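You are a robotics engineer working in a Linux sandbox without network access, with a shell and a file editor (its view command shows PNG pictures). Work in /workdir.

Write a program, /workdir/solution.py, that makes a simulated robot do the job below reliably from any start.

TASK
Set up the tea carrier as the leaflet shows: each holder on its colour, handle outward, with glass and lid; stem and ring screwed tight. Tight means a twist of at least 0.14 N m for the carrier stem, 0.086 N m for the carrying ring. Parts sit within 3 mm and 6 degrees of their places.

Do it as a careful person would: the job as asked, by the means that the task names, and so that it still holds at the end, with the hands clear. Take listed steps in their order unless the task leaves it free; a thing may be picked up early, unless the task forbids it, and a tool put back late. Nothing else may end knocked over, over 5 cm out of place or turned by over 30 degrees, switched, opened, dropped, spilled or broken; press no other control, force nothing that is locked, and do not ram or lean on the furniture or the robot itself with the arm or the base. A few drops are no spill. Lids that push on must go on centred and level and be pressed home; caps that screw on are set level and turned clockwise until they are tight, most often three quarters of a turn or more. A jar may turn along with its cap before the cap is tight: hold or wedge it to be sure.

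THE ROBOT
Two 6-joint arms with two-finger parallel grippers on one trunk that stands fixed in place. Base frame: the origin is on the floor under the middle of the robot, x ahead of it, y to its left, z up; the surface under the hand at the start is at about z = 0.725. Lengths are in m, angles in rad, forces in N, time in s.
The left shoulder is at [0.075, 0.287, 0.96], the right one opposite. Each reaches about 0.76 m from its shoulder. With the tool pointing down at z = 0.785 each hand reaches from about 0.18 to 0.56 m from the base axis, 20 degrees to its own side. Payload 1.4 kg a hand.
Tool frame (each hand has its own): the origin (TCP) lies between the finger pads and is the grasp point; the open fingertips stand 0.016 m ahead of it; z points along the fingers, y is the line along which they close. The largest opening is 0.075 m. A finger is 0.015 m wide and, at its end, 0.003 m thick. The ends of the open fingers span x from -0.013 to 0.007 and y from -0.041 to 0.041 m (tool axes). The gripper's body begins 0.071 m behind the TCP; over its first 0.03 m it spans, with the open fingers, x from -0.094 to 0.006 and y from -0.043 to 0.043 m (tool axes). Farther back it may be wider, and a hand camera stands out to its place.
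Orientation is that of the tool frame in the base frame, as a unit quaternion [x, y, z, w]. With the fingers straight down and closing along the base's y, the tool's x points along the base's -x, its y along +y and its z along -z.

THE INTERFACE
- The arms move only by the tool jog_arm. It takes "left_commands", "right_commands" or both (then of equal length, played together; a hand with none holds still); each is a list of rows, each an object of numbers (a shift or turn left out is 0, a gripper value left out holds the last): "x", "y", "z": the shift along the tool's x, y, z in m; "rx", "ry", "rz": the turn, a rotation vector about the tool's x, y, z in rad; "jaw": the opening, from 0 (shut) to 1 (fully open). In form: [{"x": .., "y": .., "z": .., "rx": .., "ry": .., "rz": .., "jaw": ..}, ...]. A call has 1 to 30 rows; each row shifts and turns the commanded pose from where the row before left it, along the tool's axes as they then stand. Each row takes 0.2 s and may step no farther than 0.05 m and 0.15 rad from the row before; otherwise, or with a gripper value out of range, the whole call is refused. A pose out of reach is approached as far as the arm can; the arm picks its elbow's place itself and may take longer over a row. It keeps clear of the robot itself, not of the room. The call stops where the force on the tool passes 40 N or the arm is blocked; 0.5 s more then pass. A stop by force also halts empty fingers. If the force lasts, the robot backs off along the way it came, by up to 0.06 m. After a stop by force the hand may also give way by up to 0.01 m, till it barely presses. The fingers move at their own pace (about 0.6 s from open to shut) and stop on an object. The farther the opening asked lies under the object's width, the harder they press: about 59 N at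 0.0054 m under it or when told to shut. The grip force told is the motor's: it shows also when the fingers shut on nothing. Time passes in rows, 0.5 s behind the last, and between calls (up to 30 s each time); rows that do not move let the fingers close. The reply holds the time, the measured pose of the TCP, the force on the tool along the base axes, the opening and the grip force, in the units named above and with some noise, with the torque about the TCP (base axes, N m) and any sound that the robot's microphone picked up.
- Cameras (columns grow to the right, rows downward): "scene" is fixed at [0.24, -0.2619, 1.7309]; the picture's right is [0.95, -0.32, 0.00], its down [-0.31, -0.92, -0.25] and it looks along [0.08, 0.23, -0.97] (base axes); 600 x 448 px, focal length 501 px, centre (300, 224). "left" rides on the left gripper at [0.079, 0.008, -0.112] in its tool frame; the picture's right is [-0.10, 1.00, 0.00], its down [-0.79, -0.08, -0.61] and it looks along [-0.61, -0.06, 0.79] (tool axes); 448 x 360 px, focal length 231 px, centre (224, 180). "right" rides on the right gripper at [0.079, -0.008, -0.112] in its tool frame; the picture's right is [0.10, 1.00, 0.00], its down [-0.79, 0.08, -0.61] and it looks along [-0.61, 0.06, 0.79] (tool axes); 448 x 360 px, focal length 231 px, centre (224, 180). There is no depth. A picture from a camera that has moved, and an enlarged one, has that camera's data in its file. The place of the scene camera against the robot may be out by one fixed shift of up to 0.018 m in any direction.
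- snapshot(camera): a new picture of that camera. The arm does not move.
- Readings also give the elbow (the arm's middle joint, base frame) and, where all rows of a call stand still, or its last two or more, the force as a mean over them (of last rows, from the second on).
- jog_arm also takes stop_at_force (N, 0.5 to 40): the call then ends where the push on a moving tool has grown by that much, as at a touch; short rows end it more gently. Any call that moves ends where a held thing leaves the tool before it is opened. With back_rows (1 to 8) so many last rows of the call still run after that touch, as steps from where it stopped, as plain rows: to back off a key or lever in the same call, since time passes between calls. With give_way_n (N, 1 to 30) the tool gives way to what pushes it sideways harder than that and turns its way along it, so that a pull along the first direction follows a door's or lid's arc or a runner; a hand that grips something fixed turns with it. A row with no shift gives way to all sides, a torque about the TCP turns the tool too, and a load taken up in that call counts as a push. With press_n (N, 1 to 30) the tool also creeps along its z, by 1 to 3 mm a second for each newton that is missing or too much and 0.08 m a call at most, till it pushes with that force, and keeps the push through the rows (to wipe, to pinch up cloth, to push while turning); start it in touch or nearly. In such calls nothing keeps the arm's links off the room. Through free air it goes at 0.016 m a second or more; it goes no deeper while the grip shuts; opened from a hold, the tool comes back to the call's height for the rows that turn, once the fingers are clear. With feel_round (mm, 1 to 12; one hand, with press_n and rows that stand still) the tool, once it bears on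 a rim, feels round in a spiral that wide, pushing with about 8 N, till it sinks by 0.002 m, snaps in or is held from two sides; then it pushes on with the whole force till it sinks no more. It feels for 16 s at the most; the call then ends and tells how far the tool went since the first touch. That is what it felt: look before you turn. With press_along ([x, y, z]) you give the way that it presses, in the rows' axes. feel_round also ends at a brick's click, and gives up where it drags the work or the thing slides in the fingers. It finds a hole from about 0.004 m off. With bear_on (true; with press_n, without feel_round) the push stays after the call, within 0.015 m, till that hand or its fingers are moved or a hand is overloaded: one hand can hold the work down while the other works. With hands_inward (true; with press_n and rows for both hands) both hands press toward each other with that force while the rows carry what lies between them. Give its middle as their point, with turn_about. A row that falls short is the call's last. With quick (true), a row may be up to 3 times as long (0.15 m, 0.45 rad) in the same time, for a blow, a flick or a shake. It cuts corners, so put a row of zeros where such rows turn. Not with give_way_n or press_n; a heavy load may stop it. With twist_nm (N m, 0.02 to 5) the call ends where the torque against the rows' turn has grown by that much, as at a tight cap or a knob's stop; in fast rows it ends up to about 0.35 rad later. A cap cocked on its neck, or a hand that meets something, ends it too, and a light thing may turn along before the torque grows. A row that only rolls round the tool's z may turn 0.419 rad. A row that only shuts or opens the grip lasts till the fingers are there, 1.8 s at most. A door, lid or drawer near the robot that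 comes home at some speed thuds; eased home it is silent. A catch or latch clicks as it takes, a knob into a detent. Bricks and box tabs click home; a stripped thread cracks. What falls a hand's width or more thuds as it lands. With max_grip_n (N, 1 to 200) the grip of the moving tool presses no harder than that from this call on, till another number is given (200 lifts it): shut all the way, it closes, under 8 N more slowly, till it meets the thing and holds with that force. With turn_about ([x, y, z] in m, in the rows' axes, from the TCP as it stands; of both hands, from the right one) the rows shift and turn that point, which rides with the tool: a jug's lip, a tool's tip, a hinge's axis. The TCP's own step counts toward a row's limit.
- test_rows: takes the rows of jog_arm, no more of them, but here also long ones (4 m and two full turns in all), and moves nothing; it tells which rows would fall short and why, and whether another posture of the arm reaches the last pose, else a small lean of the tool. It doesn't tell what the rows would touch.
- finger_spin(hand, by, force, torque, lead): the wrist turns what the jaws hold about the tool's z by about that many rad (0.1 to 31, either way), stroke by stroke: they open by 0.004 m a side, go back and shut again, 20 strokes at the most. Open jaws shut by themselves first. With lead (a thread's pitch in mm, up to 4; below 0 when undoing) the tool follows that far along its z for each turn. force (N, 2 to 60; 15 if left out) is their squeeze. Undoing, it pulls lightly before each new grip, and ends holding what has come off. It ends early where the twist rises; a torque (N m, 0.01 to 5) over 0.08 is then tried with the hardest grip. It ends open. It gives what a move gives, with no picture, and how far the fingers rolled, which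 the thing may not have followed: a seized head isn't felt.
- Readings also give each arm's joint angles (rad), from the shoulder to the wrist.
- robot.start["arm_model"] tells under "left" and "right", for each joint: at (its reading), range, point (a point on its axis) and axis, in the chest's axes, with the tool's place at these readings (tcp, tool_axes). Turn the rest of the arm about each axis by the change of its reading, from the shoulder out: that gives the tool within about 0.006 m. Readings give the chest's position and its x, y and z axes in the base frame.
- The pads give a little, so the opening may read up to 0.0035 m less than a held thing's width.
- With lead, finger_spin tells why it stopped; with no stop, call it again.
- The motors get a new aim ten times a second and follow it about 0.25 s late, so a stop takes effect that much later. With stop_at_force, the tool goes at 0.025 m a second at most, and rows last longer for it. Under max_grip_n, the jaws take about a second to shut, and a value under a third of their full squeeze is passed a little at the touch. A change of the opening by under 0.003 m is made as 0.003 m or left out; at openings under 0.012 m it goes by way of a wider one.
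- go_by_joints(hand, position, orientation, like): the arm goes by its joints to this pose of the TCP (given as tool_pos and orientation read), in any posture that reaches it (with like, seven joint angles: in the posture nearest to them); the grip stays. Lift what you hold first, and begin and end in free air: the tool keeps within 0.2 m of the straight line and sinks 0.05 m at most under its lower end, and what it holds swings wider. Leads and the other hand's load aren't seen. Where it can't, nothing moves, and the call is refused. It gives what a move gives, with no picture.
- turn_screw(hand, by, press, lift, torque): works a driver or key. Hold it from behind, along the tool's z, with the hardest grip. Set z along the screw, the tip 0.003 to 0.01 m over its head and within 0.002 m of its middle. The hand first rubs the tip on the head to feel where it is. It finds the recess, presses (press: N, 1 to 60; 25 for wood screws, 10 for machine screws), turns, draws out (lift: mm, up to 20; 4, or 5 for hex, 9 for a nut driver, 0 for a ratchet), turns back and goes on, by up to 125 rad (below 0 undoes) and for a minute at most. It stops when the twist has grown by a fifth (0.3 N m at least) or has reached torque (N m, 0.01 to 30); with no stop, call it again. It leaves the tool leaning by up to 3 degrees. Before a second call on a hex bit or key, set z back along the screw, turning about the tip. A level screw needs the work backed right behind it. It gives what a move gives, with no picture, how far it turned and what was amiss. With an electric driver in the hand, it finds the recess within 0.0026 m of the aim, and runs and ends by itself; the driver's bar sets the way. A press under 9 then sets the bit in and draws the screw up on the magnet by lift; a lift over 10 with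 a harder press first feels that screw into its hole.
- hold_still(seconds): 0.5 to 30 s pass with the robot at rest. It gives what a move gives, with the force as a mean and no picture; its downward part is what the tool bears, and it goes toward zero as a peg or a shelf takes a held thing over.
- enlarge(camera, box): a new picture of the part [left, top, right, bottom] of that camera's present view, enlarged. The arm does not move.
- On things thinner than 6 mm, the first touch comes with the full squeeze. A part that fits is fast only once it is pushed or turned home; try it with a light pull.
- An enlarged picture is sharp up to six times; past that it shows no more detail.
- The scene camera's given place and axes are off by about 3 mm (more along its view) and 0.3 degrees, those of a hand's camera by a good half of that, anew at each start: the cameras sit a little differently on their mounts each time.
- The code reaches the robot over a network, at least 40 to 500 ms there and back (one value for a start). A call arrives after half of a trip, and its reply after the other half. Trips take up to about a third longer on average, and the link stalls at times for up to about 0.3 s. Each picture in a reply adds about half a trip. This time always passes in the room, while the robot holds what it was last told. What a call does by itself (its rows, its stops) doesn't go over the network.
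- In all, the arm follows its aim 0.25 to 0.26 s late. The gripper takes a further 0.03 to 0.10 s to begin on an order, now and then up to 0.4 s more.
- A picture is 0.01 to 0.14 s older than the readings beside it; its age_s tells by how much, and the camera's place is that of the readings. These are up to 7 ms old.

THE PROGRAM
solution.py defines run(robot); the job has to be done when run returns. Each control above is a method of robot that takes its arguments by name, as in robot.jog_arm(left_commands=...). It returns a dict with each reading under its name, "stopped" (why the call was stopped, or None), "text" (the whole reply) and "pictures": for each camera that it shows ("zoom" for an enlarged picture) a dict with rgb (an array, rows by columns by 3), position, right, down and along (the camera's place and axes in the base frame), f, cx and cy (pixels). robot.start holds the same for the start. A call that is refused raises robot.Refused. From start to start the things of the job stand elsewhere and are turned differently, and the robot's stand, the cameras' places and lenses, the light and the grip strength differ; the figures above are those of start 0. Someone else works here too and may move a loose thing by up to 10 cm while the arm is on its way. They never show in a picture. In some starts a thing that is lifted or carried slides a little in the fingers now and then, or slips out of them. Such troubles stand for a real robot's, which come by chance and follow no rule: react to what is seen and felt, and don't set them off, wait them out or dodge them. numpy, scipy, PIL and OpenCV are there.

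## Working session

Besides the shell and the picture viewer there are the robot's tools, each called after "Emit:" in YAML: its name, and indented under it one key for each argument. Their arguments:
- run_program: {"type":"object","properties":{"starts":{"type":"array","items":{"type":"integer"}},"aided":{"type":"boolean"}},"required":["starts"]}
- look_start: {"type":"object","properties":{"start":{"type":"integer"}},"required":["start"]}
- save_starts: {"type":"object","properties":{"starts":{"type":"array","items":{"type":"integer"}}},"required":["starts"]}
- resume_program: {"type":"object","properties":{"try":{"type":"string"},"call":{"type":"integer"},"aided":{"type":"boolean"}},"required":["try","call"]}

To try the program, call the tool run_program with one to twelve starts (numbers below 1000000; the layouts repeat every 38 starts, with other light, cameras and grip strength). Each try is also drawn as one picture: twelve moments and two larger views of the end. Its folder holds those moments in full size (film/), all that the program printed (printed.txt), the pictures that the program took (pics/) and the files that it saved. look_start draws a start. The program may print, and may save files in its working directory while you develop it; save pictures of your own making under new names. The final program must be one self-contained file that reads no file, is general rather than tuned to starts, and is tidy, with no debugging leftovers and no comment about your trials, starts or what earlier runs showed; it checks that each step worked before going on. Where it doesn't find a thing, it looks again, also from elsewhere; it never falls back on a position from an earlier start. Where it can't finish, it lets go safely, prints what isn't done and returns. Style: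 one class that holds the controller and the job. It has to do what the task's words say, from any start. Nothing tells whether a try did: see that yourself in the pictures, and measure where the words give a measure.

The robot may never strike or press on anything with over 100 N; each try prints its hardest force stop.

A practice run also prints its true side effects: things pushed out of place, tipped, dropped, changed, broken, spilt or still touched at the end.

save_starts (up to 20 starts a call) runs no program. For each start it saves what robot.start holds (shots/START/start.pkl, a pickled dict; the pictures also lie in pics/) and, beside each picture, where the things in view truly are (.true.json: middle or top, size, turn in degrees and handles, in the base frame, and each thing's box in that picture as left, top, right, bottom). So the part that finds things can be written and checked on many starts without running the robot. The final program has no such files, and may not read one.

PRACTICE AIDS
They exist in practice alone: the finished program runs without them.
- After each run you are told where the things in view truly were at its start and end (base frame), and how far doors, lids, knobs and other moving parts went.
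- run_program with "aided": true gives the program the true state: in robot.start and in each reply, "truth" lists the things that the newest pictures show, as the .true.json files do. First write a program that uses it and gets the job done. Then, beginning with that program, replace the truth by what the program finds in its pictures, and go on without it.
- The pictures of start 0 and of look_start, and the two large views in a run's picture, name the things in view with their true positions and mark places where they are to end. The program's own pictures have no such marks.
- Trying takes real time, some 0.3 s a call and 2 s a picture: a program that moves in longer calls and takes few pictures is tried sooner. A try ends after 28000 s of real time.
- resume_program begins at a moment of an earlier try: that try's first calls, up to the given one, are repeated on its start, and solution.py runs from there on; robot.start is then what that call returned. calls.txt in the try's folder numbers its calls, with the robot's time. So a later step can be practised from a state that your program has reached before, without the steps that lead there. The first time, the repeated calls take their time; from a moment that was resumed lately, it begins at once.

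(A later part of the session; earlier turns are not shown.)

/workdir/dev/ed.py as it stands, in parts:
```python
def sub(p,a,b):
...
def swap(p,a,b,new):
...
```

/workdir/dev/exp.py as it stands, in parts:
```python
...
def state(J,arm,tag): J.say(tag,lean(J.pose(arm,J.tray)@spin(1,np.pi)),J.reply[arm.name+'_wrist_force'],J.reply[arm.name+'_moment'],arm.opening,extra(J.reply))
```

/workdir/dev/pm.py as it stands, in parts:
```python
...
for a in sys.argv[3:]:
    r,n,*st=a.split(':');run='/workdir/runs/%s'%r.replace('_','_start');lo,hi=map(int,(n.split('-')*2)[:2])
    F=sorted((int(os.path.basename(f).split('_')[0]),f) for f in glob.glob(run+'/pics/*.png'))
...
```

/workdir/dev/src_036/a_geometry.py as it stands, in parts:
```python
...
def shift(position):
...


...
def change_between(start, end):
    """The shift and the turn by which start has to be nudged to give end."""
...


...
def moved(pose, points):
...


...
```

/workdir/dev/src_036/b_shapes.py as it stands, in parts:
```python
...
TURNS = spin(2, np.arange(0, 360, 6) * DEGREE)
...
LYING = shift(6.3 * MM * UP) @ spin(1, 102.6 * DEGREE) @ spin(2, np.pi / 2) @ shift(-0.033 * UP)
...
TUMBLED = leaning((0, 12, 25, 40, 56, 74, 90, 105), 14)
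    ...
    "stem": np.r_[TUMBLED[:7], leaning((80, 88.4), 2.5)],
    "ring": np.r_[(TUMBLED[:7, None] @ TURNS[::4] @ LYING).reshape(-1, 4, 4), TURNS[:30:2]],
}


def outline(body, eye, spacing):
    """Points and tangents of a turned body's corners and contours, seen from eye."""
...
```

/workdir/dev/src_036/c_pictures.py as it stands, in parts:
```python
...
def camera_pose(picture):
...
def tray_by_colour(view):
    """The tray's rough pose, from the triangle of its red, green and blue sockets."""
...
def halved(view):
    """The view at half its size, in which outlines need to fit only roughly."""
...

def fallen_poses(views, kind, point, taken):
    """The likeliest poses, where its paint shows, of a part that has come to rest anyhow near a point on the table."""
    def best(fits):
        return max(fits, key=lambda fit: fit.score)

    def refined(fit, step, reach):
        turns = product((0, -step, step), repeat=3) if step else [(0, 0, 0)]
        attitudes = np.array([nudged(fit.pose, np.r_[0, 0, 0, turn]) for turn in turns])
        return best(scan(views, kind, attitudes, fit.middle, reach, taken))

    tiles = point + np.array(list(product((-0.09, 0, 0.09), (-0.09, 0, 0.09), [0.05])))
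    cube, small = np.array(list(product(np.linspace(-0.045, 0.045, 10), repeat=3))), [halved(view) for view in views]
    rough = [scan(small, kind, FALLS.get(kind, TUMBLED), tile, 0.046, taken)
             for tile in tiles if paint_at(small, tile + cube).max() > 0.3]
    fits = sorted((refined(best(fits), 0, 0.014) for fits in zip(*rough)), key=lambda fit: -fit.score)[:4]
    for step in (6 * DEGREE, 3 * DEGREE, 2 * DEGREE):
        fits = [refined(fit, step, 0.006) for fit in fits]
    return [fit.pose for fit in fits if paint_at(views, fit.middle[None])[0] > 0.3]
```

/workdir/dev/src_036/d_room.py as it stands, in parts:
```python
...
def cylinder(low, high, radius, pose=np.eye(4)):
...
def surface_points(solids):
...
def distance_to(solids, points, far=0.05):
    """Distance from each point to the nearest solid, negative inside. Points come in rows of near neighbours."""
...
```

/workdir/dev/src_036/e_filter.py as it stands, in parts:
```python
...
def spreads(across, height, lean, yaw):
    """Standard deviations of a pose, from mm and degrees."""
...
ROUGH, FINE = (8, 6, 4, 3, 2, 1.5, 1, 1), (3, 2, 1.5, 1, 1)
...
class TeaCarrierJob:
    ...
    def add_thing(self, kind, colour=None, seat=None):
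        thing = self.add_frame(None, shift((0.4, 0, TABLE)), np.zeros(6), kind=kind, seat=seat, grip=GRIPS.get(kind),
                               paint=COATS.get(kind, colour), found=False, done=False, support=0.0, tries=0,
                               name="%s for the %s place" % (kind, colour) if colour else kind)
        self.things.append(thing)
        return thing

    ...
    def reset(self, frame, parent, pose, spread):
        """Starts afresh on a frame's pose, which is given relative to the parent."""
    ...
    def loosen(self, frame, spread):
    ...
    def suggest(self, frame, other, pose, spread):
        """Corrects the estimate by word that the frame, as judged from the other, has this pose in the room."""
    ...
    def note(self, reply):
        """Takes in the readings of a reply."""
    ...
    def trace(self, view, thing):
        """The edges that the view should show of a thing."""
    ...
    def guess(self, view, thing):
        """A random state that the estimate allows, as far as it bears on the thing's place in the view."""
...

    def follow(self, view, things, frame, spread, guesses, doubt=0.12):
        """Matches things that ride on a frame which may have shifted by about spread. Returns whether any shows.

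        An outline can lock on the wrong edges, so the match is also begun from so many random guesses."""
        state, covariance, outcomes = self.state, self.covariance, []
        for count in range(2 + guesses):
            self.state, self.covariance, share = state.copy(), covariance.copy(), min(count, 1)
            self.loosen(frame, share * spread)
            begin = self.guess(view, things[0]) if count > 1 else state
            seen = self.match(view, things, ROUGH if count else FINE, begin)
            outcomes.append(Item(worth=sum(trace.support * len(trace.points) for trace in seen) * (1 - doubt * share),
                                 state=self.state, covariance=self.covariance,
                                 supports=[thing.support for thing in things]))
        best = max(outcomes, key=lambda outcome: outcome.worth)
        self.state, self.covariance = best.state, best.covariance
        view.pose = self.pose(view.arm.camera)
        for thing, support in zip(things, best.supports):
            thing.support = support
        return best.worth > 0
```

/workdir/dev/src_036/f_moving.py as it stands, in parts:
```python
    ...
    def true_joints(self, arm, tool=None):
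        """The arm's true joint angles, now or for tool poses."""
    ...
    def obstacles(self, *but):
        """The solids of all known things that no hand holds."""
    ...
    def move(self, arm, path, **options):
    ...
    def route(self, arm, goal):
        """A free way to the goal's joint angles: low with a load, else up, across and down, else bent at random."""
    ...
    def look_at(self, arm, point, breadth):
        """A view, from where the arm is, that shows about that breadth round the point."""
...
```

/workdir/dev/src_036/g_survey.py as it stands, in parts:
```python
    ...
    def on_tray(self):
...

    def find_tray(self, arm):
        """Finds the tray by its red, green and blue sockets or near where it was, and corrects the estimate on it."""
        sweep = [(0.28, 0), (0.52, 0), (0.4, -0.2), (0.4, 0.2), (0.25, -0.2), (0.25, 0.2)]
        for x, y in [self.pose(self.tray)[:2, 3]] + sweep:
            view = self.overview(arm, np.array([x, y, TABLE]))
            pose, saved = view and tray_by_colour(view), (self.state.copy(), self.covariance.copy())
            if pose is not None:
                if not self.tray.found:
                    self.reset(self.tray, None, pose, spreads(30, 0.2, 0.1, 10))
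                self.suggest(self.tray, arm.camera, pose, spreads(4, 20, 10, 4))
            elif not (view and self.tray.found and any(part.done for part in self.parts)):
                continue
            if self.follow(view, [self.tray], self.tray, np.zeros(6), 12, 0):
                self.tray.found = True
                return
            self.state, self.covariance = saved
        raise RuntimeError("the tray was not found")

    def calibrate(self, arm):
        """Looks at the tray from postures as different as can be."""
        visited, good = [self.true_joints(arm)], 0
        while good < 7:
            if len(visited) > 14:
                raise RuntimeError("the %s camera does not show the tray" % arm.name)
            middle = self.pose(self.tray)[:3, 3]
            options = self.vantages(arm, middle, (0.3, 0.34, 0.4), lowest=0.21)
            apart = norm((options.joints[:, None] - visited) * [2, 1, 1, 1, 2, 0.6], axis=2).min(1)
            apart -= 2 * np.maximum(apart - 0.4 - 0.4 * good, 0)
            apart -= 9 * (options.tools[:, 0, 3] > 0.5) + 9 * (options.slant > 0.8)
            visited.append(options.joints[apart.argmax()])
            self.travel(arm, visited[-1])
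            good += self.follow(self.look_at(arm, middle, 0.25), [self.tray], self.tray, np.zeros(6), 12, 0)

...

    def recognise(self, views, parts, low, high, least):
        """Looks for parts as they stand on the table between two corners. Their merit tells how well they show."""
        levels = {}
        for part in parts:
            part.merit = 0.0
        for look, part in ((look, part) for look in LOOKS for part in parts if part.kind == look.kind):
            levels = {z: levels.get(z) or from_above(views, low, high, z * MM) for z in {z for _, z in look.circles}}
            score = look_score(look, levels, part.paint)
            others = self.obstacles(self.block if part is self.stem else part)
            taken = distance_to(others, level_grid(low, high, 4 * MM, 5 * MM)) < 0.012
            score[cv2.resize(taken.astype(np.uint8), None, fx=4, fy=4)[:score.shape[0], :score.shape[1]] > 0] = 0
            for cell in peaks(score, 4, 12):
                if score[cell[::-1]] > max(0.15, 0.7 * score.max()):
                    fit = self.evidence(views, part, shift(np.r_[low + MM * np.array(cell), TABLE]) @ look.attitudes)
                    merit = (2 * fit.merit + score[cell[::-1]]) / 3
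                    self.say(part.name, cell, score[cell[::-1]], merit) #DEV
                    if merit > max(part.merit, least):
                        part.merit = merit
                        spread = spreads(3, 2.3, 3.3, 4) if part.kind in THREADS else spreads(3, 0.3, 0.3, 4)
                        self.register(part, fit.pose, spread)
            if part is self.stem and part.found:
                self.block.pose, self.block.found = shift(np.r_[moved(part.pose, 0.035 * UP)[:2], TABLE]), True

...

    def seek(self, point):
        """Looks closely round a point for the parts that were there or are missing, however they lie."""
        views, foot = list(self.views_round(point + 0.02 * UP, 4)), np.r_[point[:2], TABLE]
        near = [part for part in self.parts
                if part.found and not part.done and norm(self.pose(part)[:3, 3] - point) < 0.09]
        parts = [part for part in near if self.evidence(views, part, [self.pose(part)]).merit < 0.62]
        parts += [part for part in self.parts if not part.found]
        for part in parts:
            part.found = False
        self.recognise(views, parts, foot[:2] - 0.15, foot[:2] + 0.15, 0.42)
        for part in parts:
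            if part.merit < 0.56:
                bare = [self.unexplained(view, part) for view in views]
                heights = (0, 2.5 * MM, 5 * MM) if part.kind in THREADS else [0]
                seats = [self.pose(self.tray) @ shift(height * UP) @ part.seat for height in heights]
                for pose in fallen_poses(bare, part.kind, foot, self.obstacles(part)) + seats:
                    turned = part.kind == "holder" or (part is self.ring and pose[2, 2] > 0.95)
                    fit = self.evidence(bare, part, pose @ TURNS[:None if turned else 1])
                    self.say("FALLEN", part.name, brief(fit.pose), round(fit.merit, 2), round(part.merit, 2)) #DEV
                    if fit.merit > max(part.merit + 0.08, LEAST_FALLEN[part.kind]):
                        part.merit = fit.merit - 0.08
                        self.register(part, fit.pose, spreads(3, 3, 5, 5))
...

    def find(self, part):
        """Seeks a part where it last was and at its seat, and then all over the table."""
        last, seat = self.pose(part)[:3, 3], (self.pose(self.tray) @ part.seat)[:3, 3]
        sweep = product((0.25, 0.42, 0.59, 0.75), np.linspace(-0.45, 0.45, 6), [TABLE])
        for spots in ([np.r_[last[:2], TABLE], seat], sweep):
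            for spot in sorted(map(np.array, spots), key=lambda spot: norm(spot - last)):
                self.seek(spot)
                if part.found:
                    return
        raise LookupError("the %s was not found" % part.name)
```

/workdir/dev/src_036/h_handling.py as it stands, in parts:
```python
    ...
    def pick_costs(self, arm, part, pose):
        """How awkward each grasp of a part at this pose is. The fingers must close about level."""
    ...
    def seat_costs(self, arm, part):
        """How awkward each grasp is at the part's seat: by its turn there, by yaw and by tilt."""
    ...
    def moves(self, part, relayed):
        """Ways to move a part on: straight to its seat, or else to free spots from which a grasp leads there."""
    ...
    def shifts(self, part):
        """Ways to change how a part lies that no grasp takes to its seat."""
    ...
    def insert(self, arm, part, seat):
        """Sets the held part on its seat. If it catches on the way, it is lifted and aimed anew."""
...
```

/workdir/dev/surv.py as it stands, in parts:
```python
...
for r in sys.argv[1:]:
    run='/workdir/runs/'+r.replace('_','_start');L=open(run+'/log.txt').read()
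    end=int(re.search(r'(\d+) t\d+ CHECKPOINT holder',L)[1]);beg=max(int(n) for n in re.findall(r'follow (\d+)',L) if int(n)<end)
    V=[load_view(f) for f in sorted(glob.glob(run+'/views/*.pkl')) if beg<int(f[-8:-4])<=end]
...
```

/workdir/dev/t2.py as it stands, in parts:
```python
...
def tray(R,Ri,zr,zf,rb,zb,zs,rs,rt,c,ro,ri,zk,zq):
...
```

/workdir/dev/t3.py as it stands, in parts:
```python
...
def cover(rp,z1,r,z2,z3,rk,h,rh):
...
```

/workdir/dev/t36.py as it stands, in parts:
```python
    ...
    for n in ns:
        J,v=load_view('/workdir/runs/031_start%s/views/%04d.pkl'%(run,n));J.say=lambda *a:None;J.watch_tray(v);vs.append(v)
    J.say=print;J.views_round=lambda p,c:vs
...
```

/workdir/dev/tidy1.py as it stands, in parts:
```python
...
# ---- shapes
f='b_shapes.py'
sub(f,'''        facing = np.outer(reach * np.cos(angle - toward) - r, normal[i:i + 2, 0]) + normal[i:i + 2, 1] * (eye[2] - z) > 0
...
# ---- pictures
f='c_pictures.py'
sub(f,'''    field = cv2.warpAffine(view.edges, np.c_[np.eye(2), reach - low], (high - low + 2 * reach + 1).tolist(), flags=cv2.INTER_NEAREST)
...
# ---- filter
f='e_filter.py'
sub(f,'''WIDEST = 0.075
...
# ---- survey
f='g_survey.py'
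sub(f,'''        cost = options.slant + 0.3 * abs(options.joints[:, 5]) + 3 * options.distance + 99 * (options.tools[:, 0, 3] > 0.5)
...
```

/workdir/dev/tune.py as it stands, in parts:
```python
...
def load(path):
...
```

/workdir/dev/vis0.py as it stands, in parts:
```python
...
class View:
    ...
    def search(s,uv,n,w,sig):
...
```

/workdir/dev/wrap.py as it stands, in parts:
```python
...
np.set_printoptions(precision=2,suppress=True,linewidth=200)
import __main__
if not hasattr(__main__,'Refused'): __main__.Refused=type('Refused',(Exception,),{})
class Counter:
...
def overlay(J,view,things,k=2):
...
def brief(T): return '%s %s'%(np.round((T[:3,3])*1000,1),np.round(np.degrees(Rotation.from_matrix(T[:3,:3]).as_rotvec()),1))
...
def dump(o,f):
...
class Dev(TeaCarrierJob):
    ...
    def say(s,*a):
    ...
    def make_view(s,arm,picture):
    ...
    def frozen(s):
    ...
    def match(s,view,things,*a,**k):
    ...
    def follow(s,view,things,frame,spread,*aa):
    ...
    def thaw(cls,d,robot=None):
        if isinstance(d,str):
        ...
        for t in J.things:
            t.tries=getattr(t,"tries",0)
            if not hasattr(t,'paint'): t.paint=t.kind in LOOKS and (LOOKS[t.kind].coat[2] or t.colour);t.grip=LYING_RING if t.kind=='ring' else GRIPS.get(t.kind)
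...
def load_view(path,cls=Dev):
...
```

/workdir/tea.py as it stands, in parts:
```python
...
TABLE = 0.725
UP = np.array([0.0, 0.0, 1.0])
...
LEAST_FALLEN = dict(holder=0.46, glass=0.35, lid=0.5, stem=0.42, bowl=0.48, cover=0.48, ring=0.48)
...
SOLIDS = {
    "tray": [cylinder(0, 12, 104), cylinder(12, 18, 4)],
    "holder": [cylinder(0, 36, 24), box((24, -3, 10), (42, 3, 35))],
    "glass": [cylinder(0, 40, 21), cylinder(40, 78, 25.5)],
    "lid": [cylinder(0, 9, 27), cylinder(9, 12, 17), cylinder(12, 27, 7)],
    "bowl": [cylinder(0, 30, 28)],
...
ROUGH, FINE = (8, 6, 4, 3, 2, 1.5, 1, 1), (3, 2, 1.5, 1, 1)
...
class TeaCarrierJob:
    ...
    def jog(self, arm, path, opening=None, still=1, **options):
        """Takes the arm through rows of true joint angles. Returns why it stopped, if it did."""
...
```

View /workdir/dev/m.png

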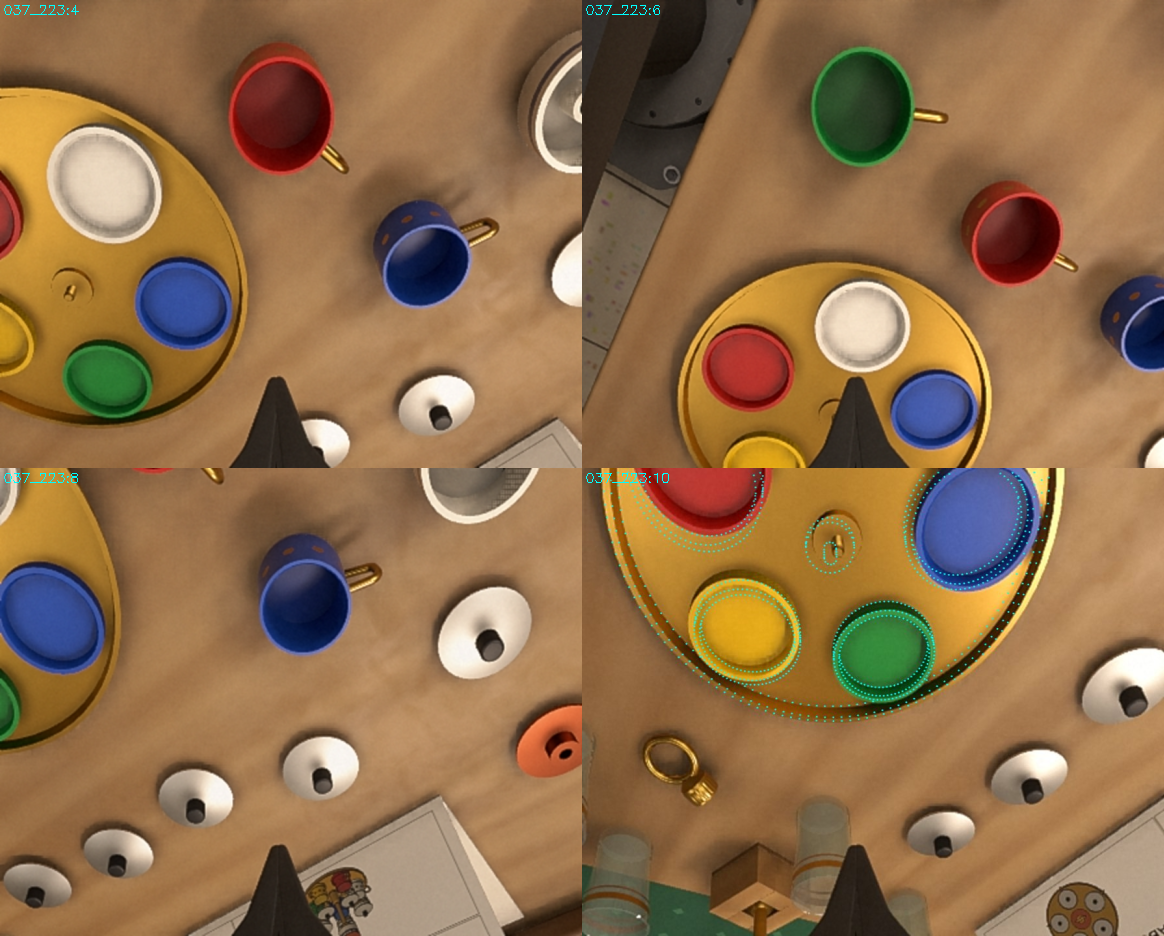

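```bash
cd /workdir; cat > dev/first.py <<'E'
import sys,glob,re
sys.path.insert(0,'/workdir/dev')
from wrap import *
def prep(run,n):
    J,v=load_view('%s/views/%04d.pkl'%(run,n));J.say=lambda *a:None
    pose=tray_by_colour(v)
    if not J.tray.found: J.reset(J.tray,None,pose,spreads(30,0.2,0.1,10))
    J.suggest(J.tray,v.arm.camera,pose,spreads(4,20,10,4));return J,v,pose
if __name__=='__main__':
  for r in sys.argv[1:]:
    run='/workdir/runs/'+r.replace('_','_start');n=int(re.search(r'follow (\d+)',open(run+'/log.txt').read())[1])
    J,v,pose=prep(run,n);S,C=J.state.copy(),J.covariance.copy();res=[]
    for k in range(150):
        J.state,J.covariance=S.copy(),C.copy()
        seen=J.match(v,[J.tray],ROUGH,J.guess(v,J.tray))
        res.append((J.tray.support,J.state))
    res.sort(key=lambda x:-x[0]);J.state=res[0][1]
    T=J.pose(J.tray,v.arm.camera);J.state=S;T0=J.pose(J.tray,v.arm.camera)
    print(r,np.array([x[0] for x in res[:150:8]]),change_between(T0,T)*[1e3,1e3,1e3,57,57,57],np.degrees(res[0][1][v.arm.slot][:6]))
E
python dev/first.py 037_223 035_33 035_29 034_116 035_31
```

```text
037_223 [0.48 0.4  0.38 0.37 0.36 0.36 0.35 0.34 0.34 0.33 0.32 0.32 0.3  0.29 0.   0.   0.   0.   0.  ] [  0.63   0.36 -20.9   -3.57  -6.4    3.71] [0.1  0.42 0.15 2.48 0.29 0.65]
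035_33 [0.72 0.54 0.47 0.44 0.42 0.41 0.4  0.4  0.39 0.39 0.38 0.38 0.37 0.37 0.35 0.35 0.33 0.31 0.  ] [  0.4    4.23 -18.58  -3.38  -5.64   1.31] [-0.38  0.59  0.26  1.79  1.65 -0.54]
035_29 [0.69 0.47 0.43 0.41 0.4  0.4  0.39 0.38 0.37 0.37 0.36 0.35 0.34 0.32 0.3  0.   0.   0.   0.  ] [  0.63  -6.16 -20.5   -1.13  -9.04   2.04] [-0.65  0.3   0.03 -0.04  2.18 -0.72]
034_116 [0.53 0.52 0.52 0.52 0.51 0.5  0.48 0.47 0.42 0.41 0.39 0.38 0.37 0.37 0.35 0.35 0.33 0.33 0.3 ] [  4.06   8.01 -10.07  -3.53  -1.9    1.48] [0.15 0.22 0.21 2.89 0.6  0.28]
035_31 [0.67 0.65 0.64 0.63 0.62 0.59 0.53 0.5  0.48 0.45 0.44 0.43 0.42 0.41 0.41 0.4  0.39 0.38 0.33] [ 1.04 -5.29 -7.18  0.04  0.59 -2.32] [-0.32  0.07 -0.02 -0.17  1.22 -0.32]
```

```bash
cd /workdir; cat > dev/first2.py <<'E'
from first import *
for r in sys.argv[1:]:
    run='/workdir/runs/'+r.replace('_','_start');n=int(re.search(r'follow (\d+)',open(run+'/log.txt').read())[1])
    J,v,pose=prep(run,n);S,C=J.state.copy(),J.covariance.copy()
    for name,shrink in (('0.5',lambda k:.5),('mix',lambda k:(1,.5,.25)[k%3]),('0.25',lambda k:.25)):
        out=[]
        for trial in range(4):
            best=(0,S);hist=[]
            for k in range(48):
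                J.state,J.covariance=S.copy(),C.copy()
                g=best[1]+shrink(k)*(J.guess(v,J.tray)-S)*(k>0)
                J.match(v,[J.tray],ROUGH,g)
                if J.tray.support>best[0]: best=(J.tray.support,J.state)
                hist.append(best[0])
            out.append('/'.join('%.0f'%(100*hist[i]) for i in (11,23,47)))
        print(r,name,*out,flush=True)
E
cd dev; python first2.py 037_223 035_33 & python first2.py 035_29 034_116; wait
```

```text
035_29 0.5 75/75/76 76/76/76 76/76/76 75/75/76
037_223 0.5 70/70/70 70/70/70 70/70/70 70/70/70
035_29 mix 75/75/75 76/76/76 75/76/76 75/75/76
037_223 mix 70/70/70 70/70/70 71/71/71 70/70/70
035_29 0.25 75/76/76 76/76/76 75/75/76 76/76/76
037_223 0.25 70/70/70 70/70/70 70/70/70 70/70/70
034_116 0.5 53/53/53 53/53/53 53/53/53 53/53/53
035_33 0.5 73/73/73 72/72/72 72/73/73 72/72/72
034_116 mix 53/53/53 53/53/53 53/53/53 53/53/53
035_33 mix 72/72/72 72/72/73 72/72/73 72/72/72
034_116 0.25 53/53/53 53/53/53 53/53/53 53/53/53
035_33 0.25 72/72/73 73/73/73 72/72/73 72/72/73
```

```bash
cd /workdir; cat > dev/ed2.py <<'E'
import sys
sys.path.insert(0,'dev')
from ed import *
swap('e_filter.py','    def follow(self','',
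'''    def follow(self, view, things, frame, spread, guesses, doubt=0.12, retries=0):
        """Matches things that ride on a frame which may have shifted by about spread. Returns whether any shows.

        An outline can lock on the wrong edges, so the match is also begun from so many random guesses, and then
        retried from near the best fit."""
        state, covariance, best = self.state, self.covariance, Item(worth=-1.0)
        for count in range(2 + guesses + retries):
            self.state, self.covariance, share = state.copy(), covariance.copy(), min(count, 1)
            self.loosen(frame, share * spread)
            begin = self.guess(view, things[0]) if count > 1 else state
            if count >= 2 + guesses:
                begin = best.state + 0.4 * (begin - state)
            seen = self.match(view, things, ROUGH if count else FINE, begin)
            worth = sum(trace.support * len(trace.points) for trace in seen) * (1 - doubt * share)
            if worth > best.worth:
                best = Item(worth=worth, state=self.state, covariance=self.covariance,
                            supports=[thing.support for thing in things])
        self.state, self.covariance = best.state, best.covariance
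        view.pose = self.pose(view.arm.camera)
        for thing, support in zip(things, best.supports):
            thing.support = support
        return best.worth > 0

''')
f='g_survey.py'
sub(f,'''    def find_tray(self, arm):''','''    def fit_tray(self, view):
        """Corrects a rough estimate on the tray alone. Returns whether it shows."""
        return self.follow(view, [self.tray], self.tray, np.zeros(6), 10, 0, 20)

    def find_tray(self, arm):''')
sub(f,'if self.follow(view, [self.tray], self.tray, np.zeros(6), 12, 0):','if self.fit_tray(view):')
sub(f,'good += self.follow(self.look_at(arm, middle, 0.25), [self.tray], self.tray, np.zeros(6), 12, 0)','good += self.fit_tray(self.look_at(arm, middle, 0.25))')
sub(f,'''    def recognise(self''','''    def ruled_out(self, part):
        """Columns round the places where the part has more than once been taken to be in vain."""
        return [cylinder(-100, 30, 20, shift(miss)) for miss in part.misses
                if sum(norm(miss - other) < 0.03 for other in part.misses) > 1]

    def recognise(self''')
sub(f,'others = self.obstacles(self.block if part is self.stem else part)','others = self.obstacles(self.block if part is self.stem else part) + self.ruled_out(part)')
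sub(f,'''                for pose in fallen_poses(bare, part.kind, foot, self.obstacles(part)) + seats:
''','''                tiles = tiles_round(foot, self.obstacles(part, self.leaflet))
                for pose in fallen_poses(bare, part.kind, tiles, self.obstacles(part) + self.ruled_out(part)) + seats:
''')
swap(f,'    def find(self, part):','',
'''    def find(self, part):
        """Seeks a part where it last was and at its seat, then all over the table, and last where it was ruled out."""
        last = moved(self.pose(part), surface_points(SOLIDS[part.kind])).mean(0)
        foot, seat = np.r_[last[:2], TABLE], (self.pose(self.tray) @ part.seat)[:3, 3]
        sweep = product((0.25, 0.42, 0.59, 0.75), np.linspace(-0.45, 0.45, 6), [TABLE])
        part.misses.append(last)
        for spots in ([foot, seat], sweep):
            for spot in sorted(map(np.array, spots), key=lambda spot: norm(spot - last)):
                self.seek(spot)
                if part.found:
                    return
        part.misses.clear()
        self.seek(foot)
        if not part.found:
            raise LookupError("the %s was not found" % part.name)

''')
sub('e_filter.py','support=0.0, tries=0,\n                               name','support=0.0, tries=0,\n                               misses=[], name')
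f='c_pictures.py'
sub(f,'''def fallen_poses(views, kind, point, taken):
    """The likeliest poses, where its paint shows, of a part that has come to rest anyhow near a point on the table."""
''','''def tiles_round(point, props):
    """Middles of cubes that cover the table round a point and the solids on which a part could be propped."""
    tiles = point + np.array(list(product((-0.09, 0, 0.09), (-0.09, 0, 0.09), (0.05, 0.14, 0.23))))
    return tiles[(tiles[:, 2] < TABLE + 0.09) | (distance_to(props, tiles[:, None] + CUBE).min(1) < 0.01)]


def fallen_poses(views, kind, tiles, taken):
    """The likeliest poses, where its paint shows, of a part that has come to rest anyhow within the tiles."""
''')
sub(f,'''    tiles = point + np.array(list(product((-0.09, 0, 0.09), (-0.09, 0, 0.09), [0.05])))
    cube, small = np.array(list(product(np.linspace(-0.045, 0.045, 10), repeat=3))), [halved(view) for view in views]
''','''    small = [halved(view) for view in views]
''')
sub(f,'tile + cube).max()','tile + CUBE).max()')
sub('b_shapes.py','''    "ring": np.r_[(TUMBLED[:7, None] @ TURNS[::4] @ LYING).reshape(-1, 4, 4), TURNS[:30:2]],
}
''','''    "ring": np.r_[(TUMBLED[:7, None] @ TURNS[::4] @ LYING).reshape(-1, 4, 4), TURNS[:30:2]],
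}
# Points throughout one tile of that search.
CUBE = np.array(list(product(np.linspace(-0.045, 0.045, 10), repeat=3)))
''')
E
python dev/ed2.py && python dev/build.py; sed -i 's/            t.tries=getattr(t,"tries",0)/            t.tries=getattr(t,"tries",0);t.misses=getattr(t,"misses",[])/' dev/wrap.py
cat > dev/foreign.py <<'E'
"views from the pics of a clean run, on the state of a logged run of the same start"
import sys,glob,json
sys.path.insert(0,'/workdir/dev')
from wrap import *
def foreign(J,run,n,name):
    f=glob.glob('/workdir/runs/%s/pics/%d_*.png'%(run,n))[0];pic=json.load(open(f[:-4]+'.json'));pic['rgb']=cv2.imread(f)[...,::-1].copy()
    arm=[a for a in J.arms if a.name==name][0];T=camera_pose(pic)@inv(arm.camera.pose);r=dict(J.reply)
    r[name+'_tool_pos']=T[:3,3];r[name+'_orientation']=Rotation.from_matrix(T[:3,:3]).as_quat();r[name+'_opening']=0.0;J.note(r)
    return J.make_view(arm,pic)
if __name__=='__main__':
    J=Dev.thaw('/workdir/runs/037_start75/cp_cover.pkl');cover=J.parts[17];cover.found=False
    V=[]
    for n in (1149,1152,1154,1156,1159,1161,1163,1165):
        for name in ('left','right'):
            S=J.state.copy(),J.covariance.copy();v=foreign(J,'036_start75',n,name);J.say=lambda *a:None
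            ok=J.follow(v,J.on_tray(),J.tray,spreads(2,0,0,1),0);print(n,name,ok,round(J.tray.support,2),v.pose[:3,3]);J.state,J.covariance=S
E
python dev/foreign.py
```

```text
1149 left True 0.76 [0.26 0.07 1.07]
1149 right True 0.38 [0.26 0.07 1.07]
1152 left False 0.0 [ 0.18 -0.1   1.14]
1152 right True 0.72 [ 0.19 -0.12  1.16]
1154 left True 0.0 [ 0.29 -0.17  1.01]
1154 right True 0.68 [ 0.37 -0.31  1.09]
1156 left True 0.0 [ 0.22 -0.16  1.11]
1156 right True 0.72 [ 0.26 -0.21  1.16]
1159 left False 0.0 [0.48 0.26 1.03]
1159 right False 0.0 [0.35 0.11 0.95]
1161 left False 0.0 [0.53 0.46 0.97]
1161 right False 0.0 [0.33 0.16 0.88]
1163 left False 0.0 [0.45 0.15 0.97]
1163 right False 0.0 [0.39 0.09 0.93]
1165 left False 0.0 [0.47 0.37 0.97]
1165 right False 0.0 [0.33 0.16 0.89]
```

```bash
cd /workdir; cat > dev/bowlcase.py <<'E'
from foreign import *
J=Dev.thaw('/workdir/runs/037_start75/cp_cover.pkl');cover=J.parts[17];cover.found=False;say=J.say
J.say=lambda *a:None;V=[]
for n in (1152,1154,1156,804):
    v=foreign(J,'036_start75',n,'right');J.follow(v,J.on_tray(),J.tray,spreads(2,0,0,1),0);V.append(v);print(n,J.tray.support)
J.say=say;J.views_round=lambda *a:V;t0=time.time()
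J.seek((J.pose(J.tray)@cover.seat)[:3,3]);print(time.time()-t0,brief(J.pose(cover,J.tray)))
cover.support=1
cv2.imwrite('/workdir/dev/m.png',cv2.resize(np.hstack([overlay(J,v,[cover]) for v in V[:3]])[...,::-1],None,fx=.5,fy=.5,interpolation=cv2.INTER_AREA))
print(np.degrees(TILTS[np.isfinite(cover.grip.costs).any(0)]))
for ms in (J.moves(cover,False),J.moves(cover,True),J.shifts(cover)): print([round(m.cost,1) for m in ms][:12])
print([J.pick_costs(a,cover,J.pose(cover)).min() for a in J.arms],[J.seat_costs(a,cover).min((0,1)).round(0) for a in J.arms])
J.robot=Item(n=0);dump({**J.frozen(),'calls':0,'say':None,'views_round':None},'/workdir/dev/bowlcase.pkl')
E
cd dev; python bowlcase.py
```

```text
1152 0.7206817010722366
1154 0.6808262950681391
1156 0.7215986489017203
804 0.6838159788105644
FALLEN cover [358.  -49.3 905. ] [-72.1 -54.1   5.8] 0.51 0.0
FALLEN cover [358.1 -49.3 904. ] [-65.4 -62.2  -3.3] 0.5 0.43
FALLEN cover [357.  -49.2 904.9] [-67.1 -59.2   0.6] 0.48 0.43
FALLEN cover [357.  -50.5 906.1] [-71.4 -56.5   2.3] 0.48 0.43
FALLEN cover [360.7 -53.3 883.1] [  -0.1    0.1 -179.9] 0.09 0.43
SOUGHT cover True 0.43 [358.  -49.3 905. ] [-72.1 -54.1   5.8]
48.37330675125122 [  2.7  -3.9 180.1] [ -74.4   99.2 -123.3]
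[-40. -35. -30. -25. -20. -15. -10.  -5.   0.   5.  10.  15.  20.  25.  30.  35.  40.  45.  50.  55.  60.  65.  75.  90.]
[np.float64(9.9), np.float64(8.9)]
[np.float64(inf), np.float64(15.8), np.float64(inf), np.float64(17.0), np.float64(inf), np.float64(15.4), np.float64(inf), np.float64(16.0), np.float64(inf), np.float64(18.2), np.float64(inf), np.float64(15.5)]
[np.float64(17.6), np.float64(17.6), np.float64(17.7), np.float64(17.6), np.float64(17.6), np.float64(17.8), np.float64(17.6), np.float64(17.6), np.float64(17.7), np.float64(17.6), np.float64(17.6), np.float64(17.7)]
[np.float64(4.438096808112614), np.float64(5.550149591397185)] [array([inf,  4.,  4.,  4.,  4.,  4.,  5.,  5.,  7., inf, inf,  9.,  3.,  3.,  3.,  3.,  3.,  3.,  3.,  3.,  3.,  3.,  3.,  3.,  5.]), array([inf,  4.,  4.,  4.,  4.,  4.,  4.,  4.,  4.,  4.,  3.,  3.,  3.,  3.,  3.,  3.,  3.,  3.,  3.,  3.,  3.,  3.,  3.,  3.,  7.])]
```

View /workdir/dev/m.png

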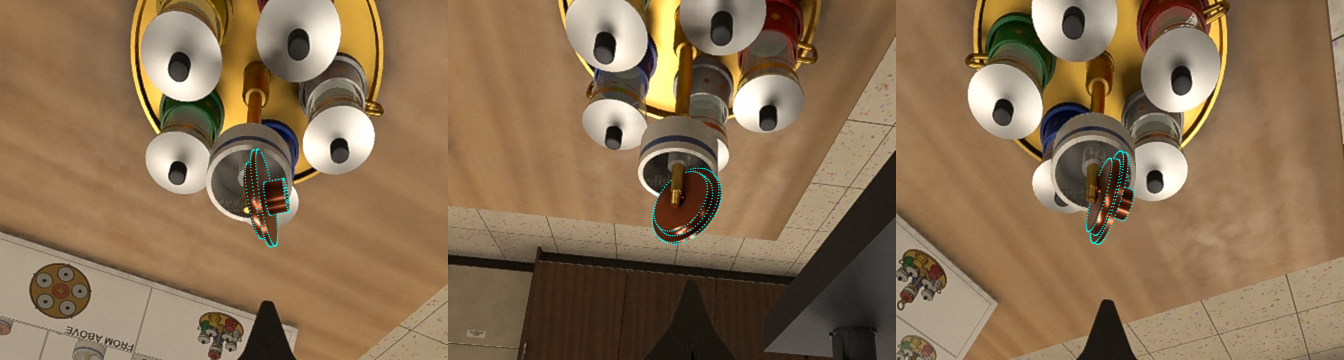

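```bash
cd /workdir; cat > dev/ed3.py <<'E'
import sys
sys.path.insert(0,'dev')
from ed import *
f='g_survey.py'
swap(f,'    def find(self, part):','',
'''    def find(self, part):
        """Seeks a part where it last was and at its seat, then all over the table, then again less strictly."""
        last = moved(self.pose(part), surface_points(SOLIDS[part.kind])).mean(0)
        likely = [np.r_[last[:2], TABLE], (self.pose(self.tray) @ part.seat)[:3, 3]]
        sweep = product((0.25, 0.42, 0.59, 0.75), np.linspace(-0.45, 0.45, 6), [TABLE])
        part.misses.append(last)
        for spots, strictness in ((likely, 1), (sweep, 1), (likely, 0.8)):
            if strictness < 1:
                part.misses.clear()
            for spot in sorted(map(np.array, spots), key=lambda spot: norm(spot - last)):
                self.seek(spot, strictness)
                if part.found:
                    return
        raise LookupError("the %s was not found" % part.name)

''')
sub(f,'def seek(self, point):','def seek(self, point, strictness):')
sub(f,'LEAST_FALLEN[part.kind]):','strictness * LEAST_FALLEN[part.kind]):')
E
python dev/ed3.py && python dev/build.py
cat > dev/sol_drop.py <<'E'
import sys,os
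sys.path.insert(0,'/workdir/dev')
from wrap import *
PLANS={0:'glass bowl ring',1:'lid cover ring',2:'stem cover',3:'lid bowl cover',4:'glass lid ring',5:'bowl cover ring',6:'holder lid stem',7:'lid ring',8:'glass cover ring',9:'holder bowl ring'}
class Dropper(Dev):
    def bring(s,arm,part,seat):
        placed=sum(p.done for p in s.parts if p.kind==part.kind)
        if part.kind in s.drops and (part.seat[0,3]==0 or placed>=2):
            s.drops.remove(part.kind);rng=np.random.default_rng(s.seed+len(s.drops))
            goal=s.true_joints(arm,s.pose(s.tray)@shift((part.grip.depth+0.02)*UP)@seat@s.pose(arm,part))
            rows=s.route(arm,goal);k=min(int(len(rows)*rng.uniform(.45,1.15)),len(rows))
            s.move(arm,rows[:k]);s.say('INJECT',part.name,k,len(rows),brief(s.pose(part,s.tray)));print('Dropped on purpose:',part.name)
            s.jog(arm,[],arm.opening+0.012,still=3);raise RuntimeError('test drop')
        return super().bring(arm,part,seat)
def run(robot):
    J=Dropper(Counter(robot));t0=time.time();J.seed=int(os.getcwd().split('start')[-1]);J.drops=PLANS[J.seed%10].split()
    try: J.run()
    except Exception: J.say(traceback.format_exc());print(traceback.format_exc()[-400:])
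E
cp dev/sol_drop.py solution.py; python -c "
for s in (300,261,272,283,294,305,316,327,338,349): print(s,s%38,end='; ')"
```

```text
300 34; 261 33; 272 6; 283 17; 294 28; 305 1; 316 12; 327 23; 338 34; 349 7; 
```

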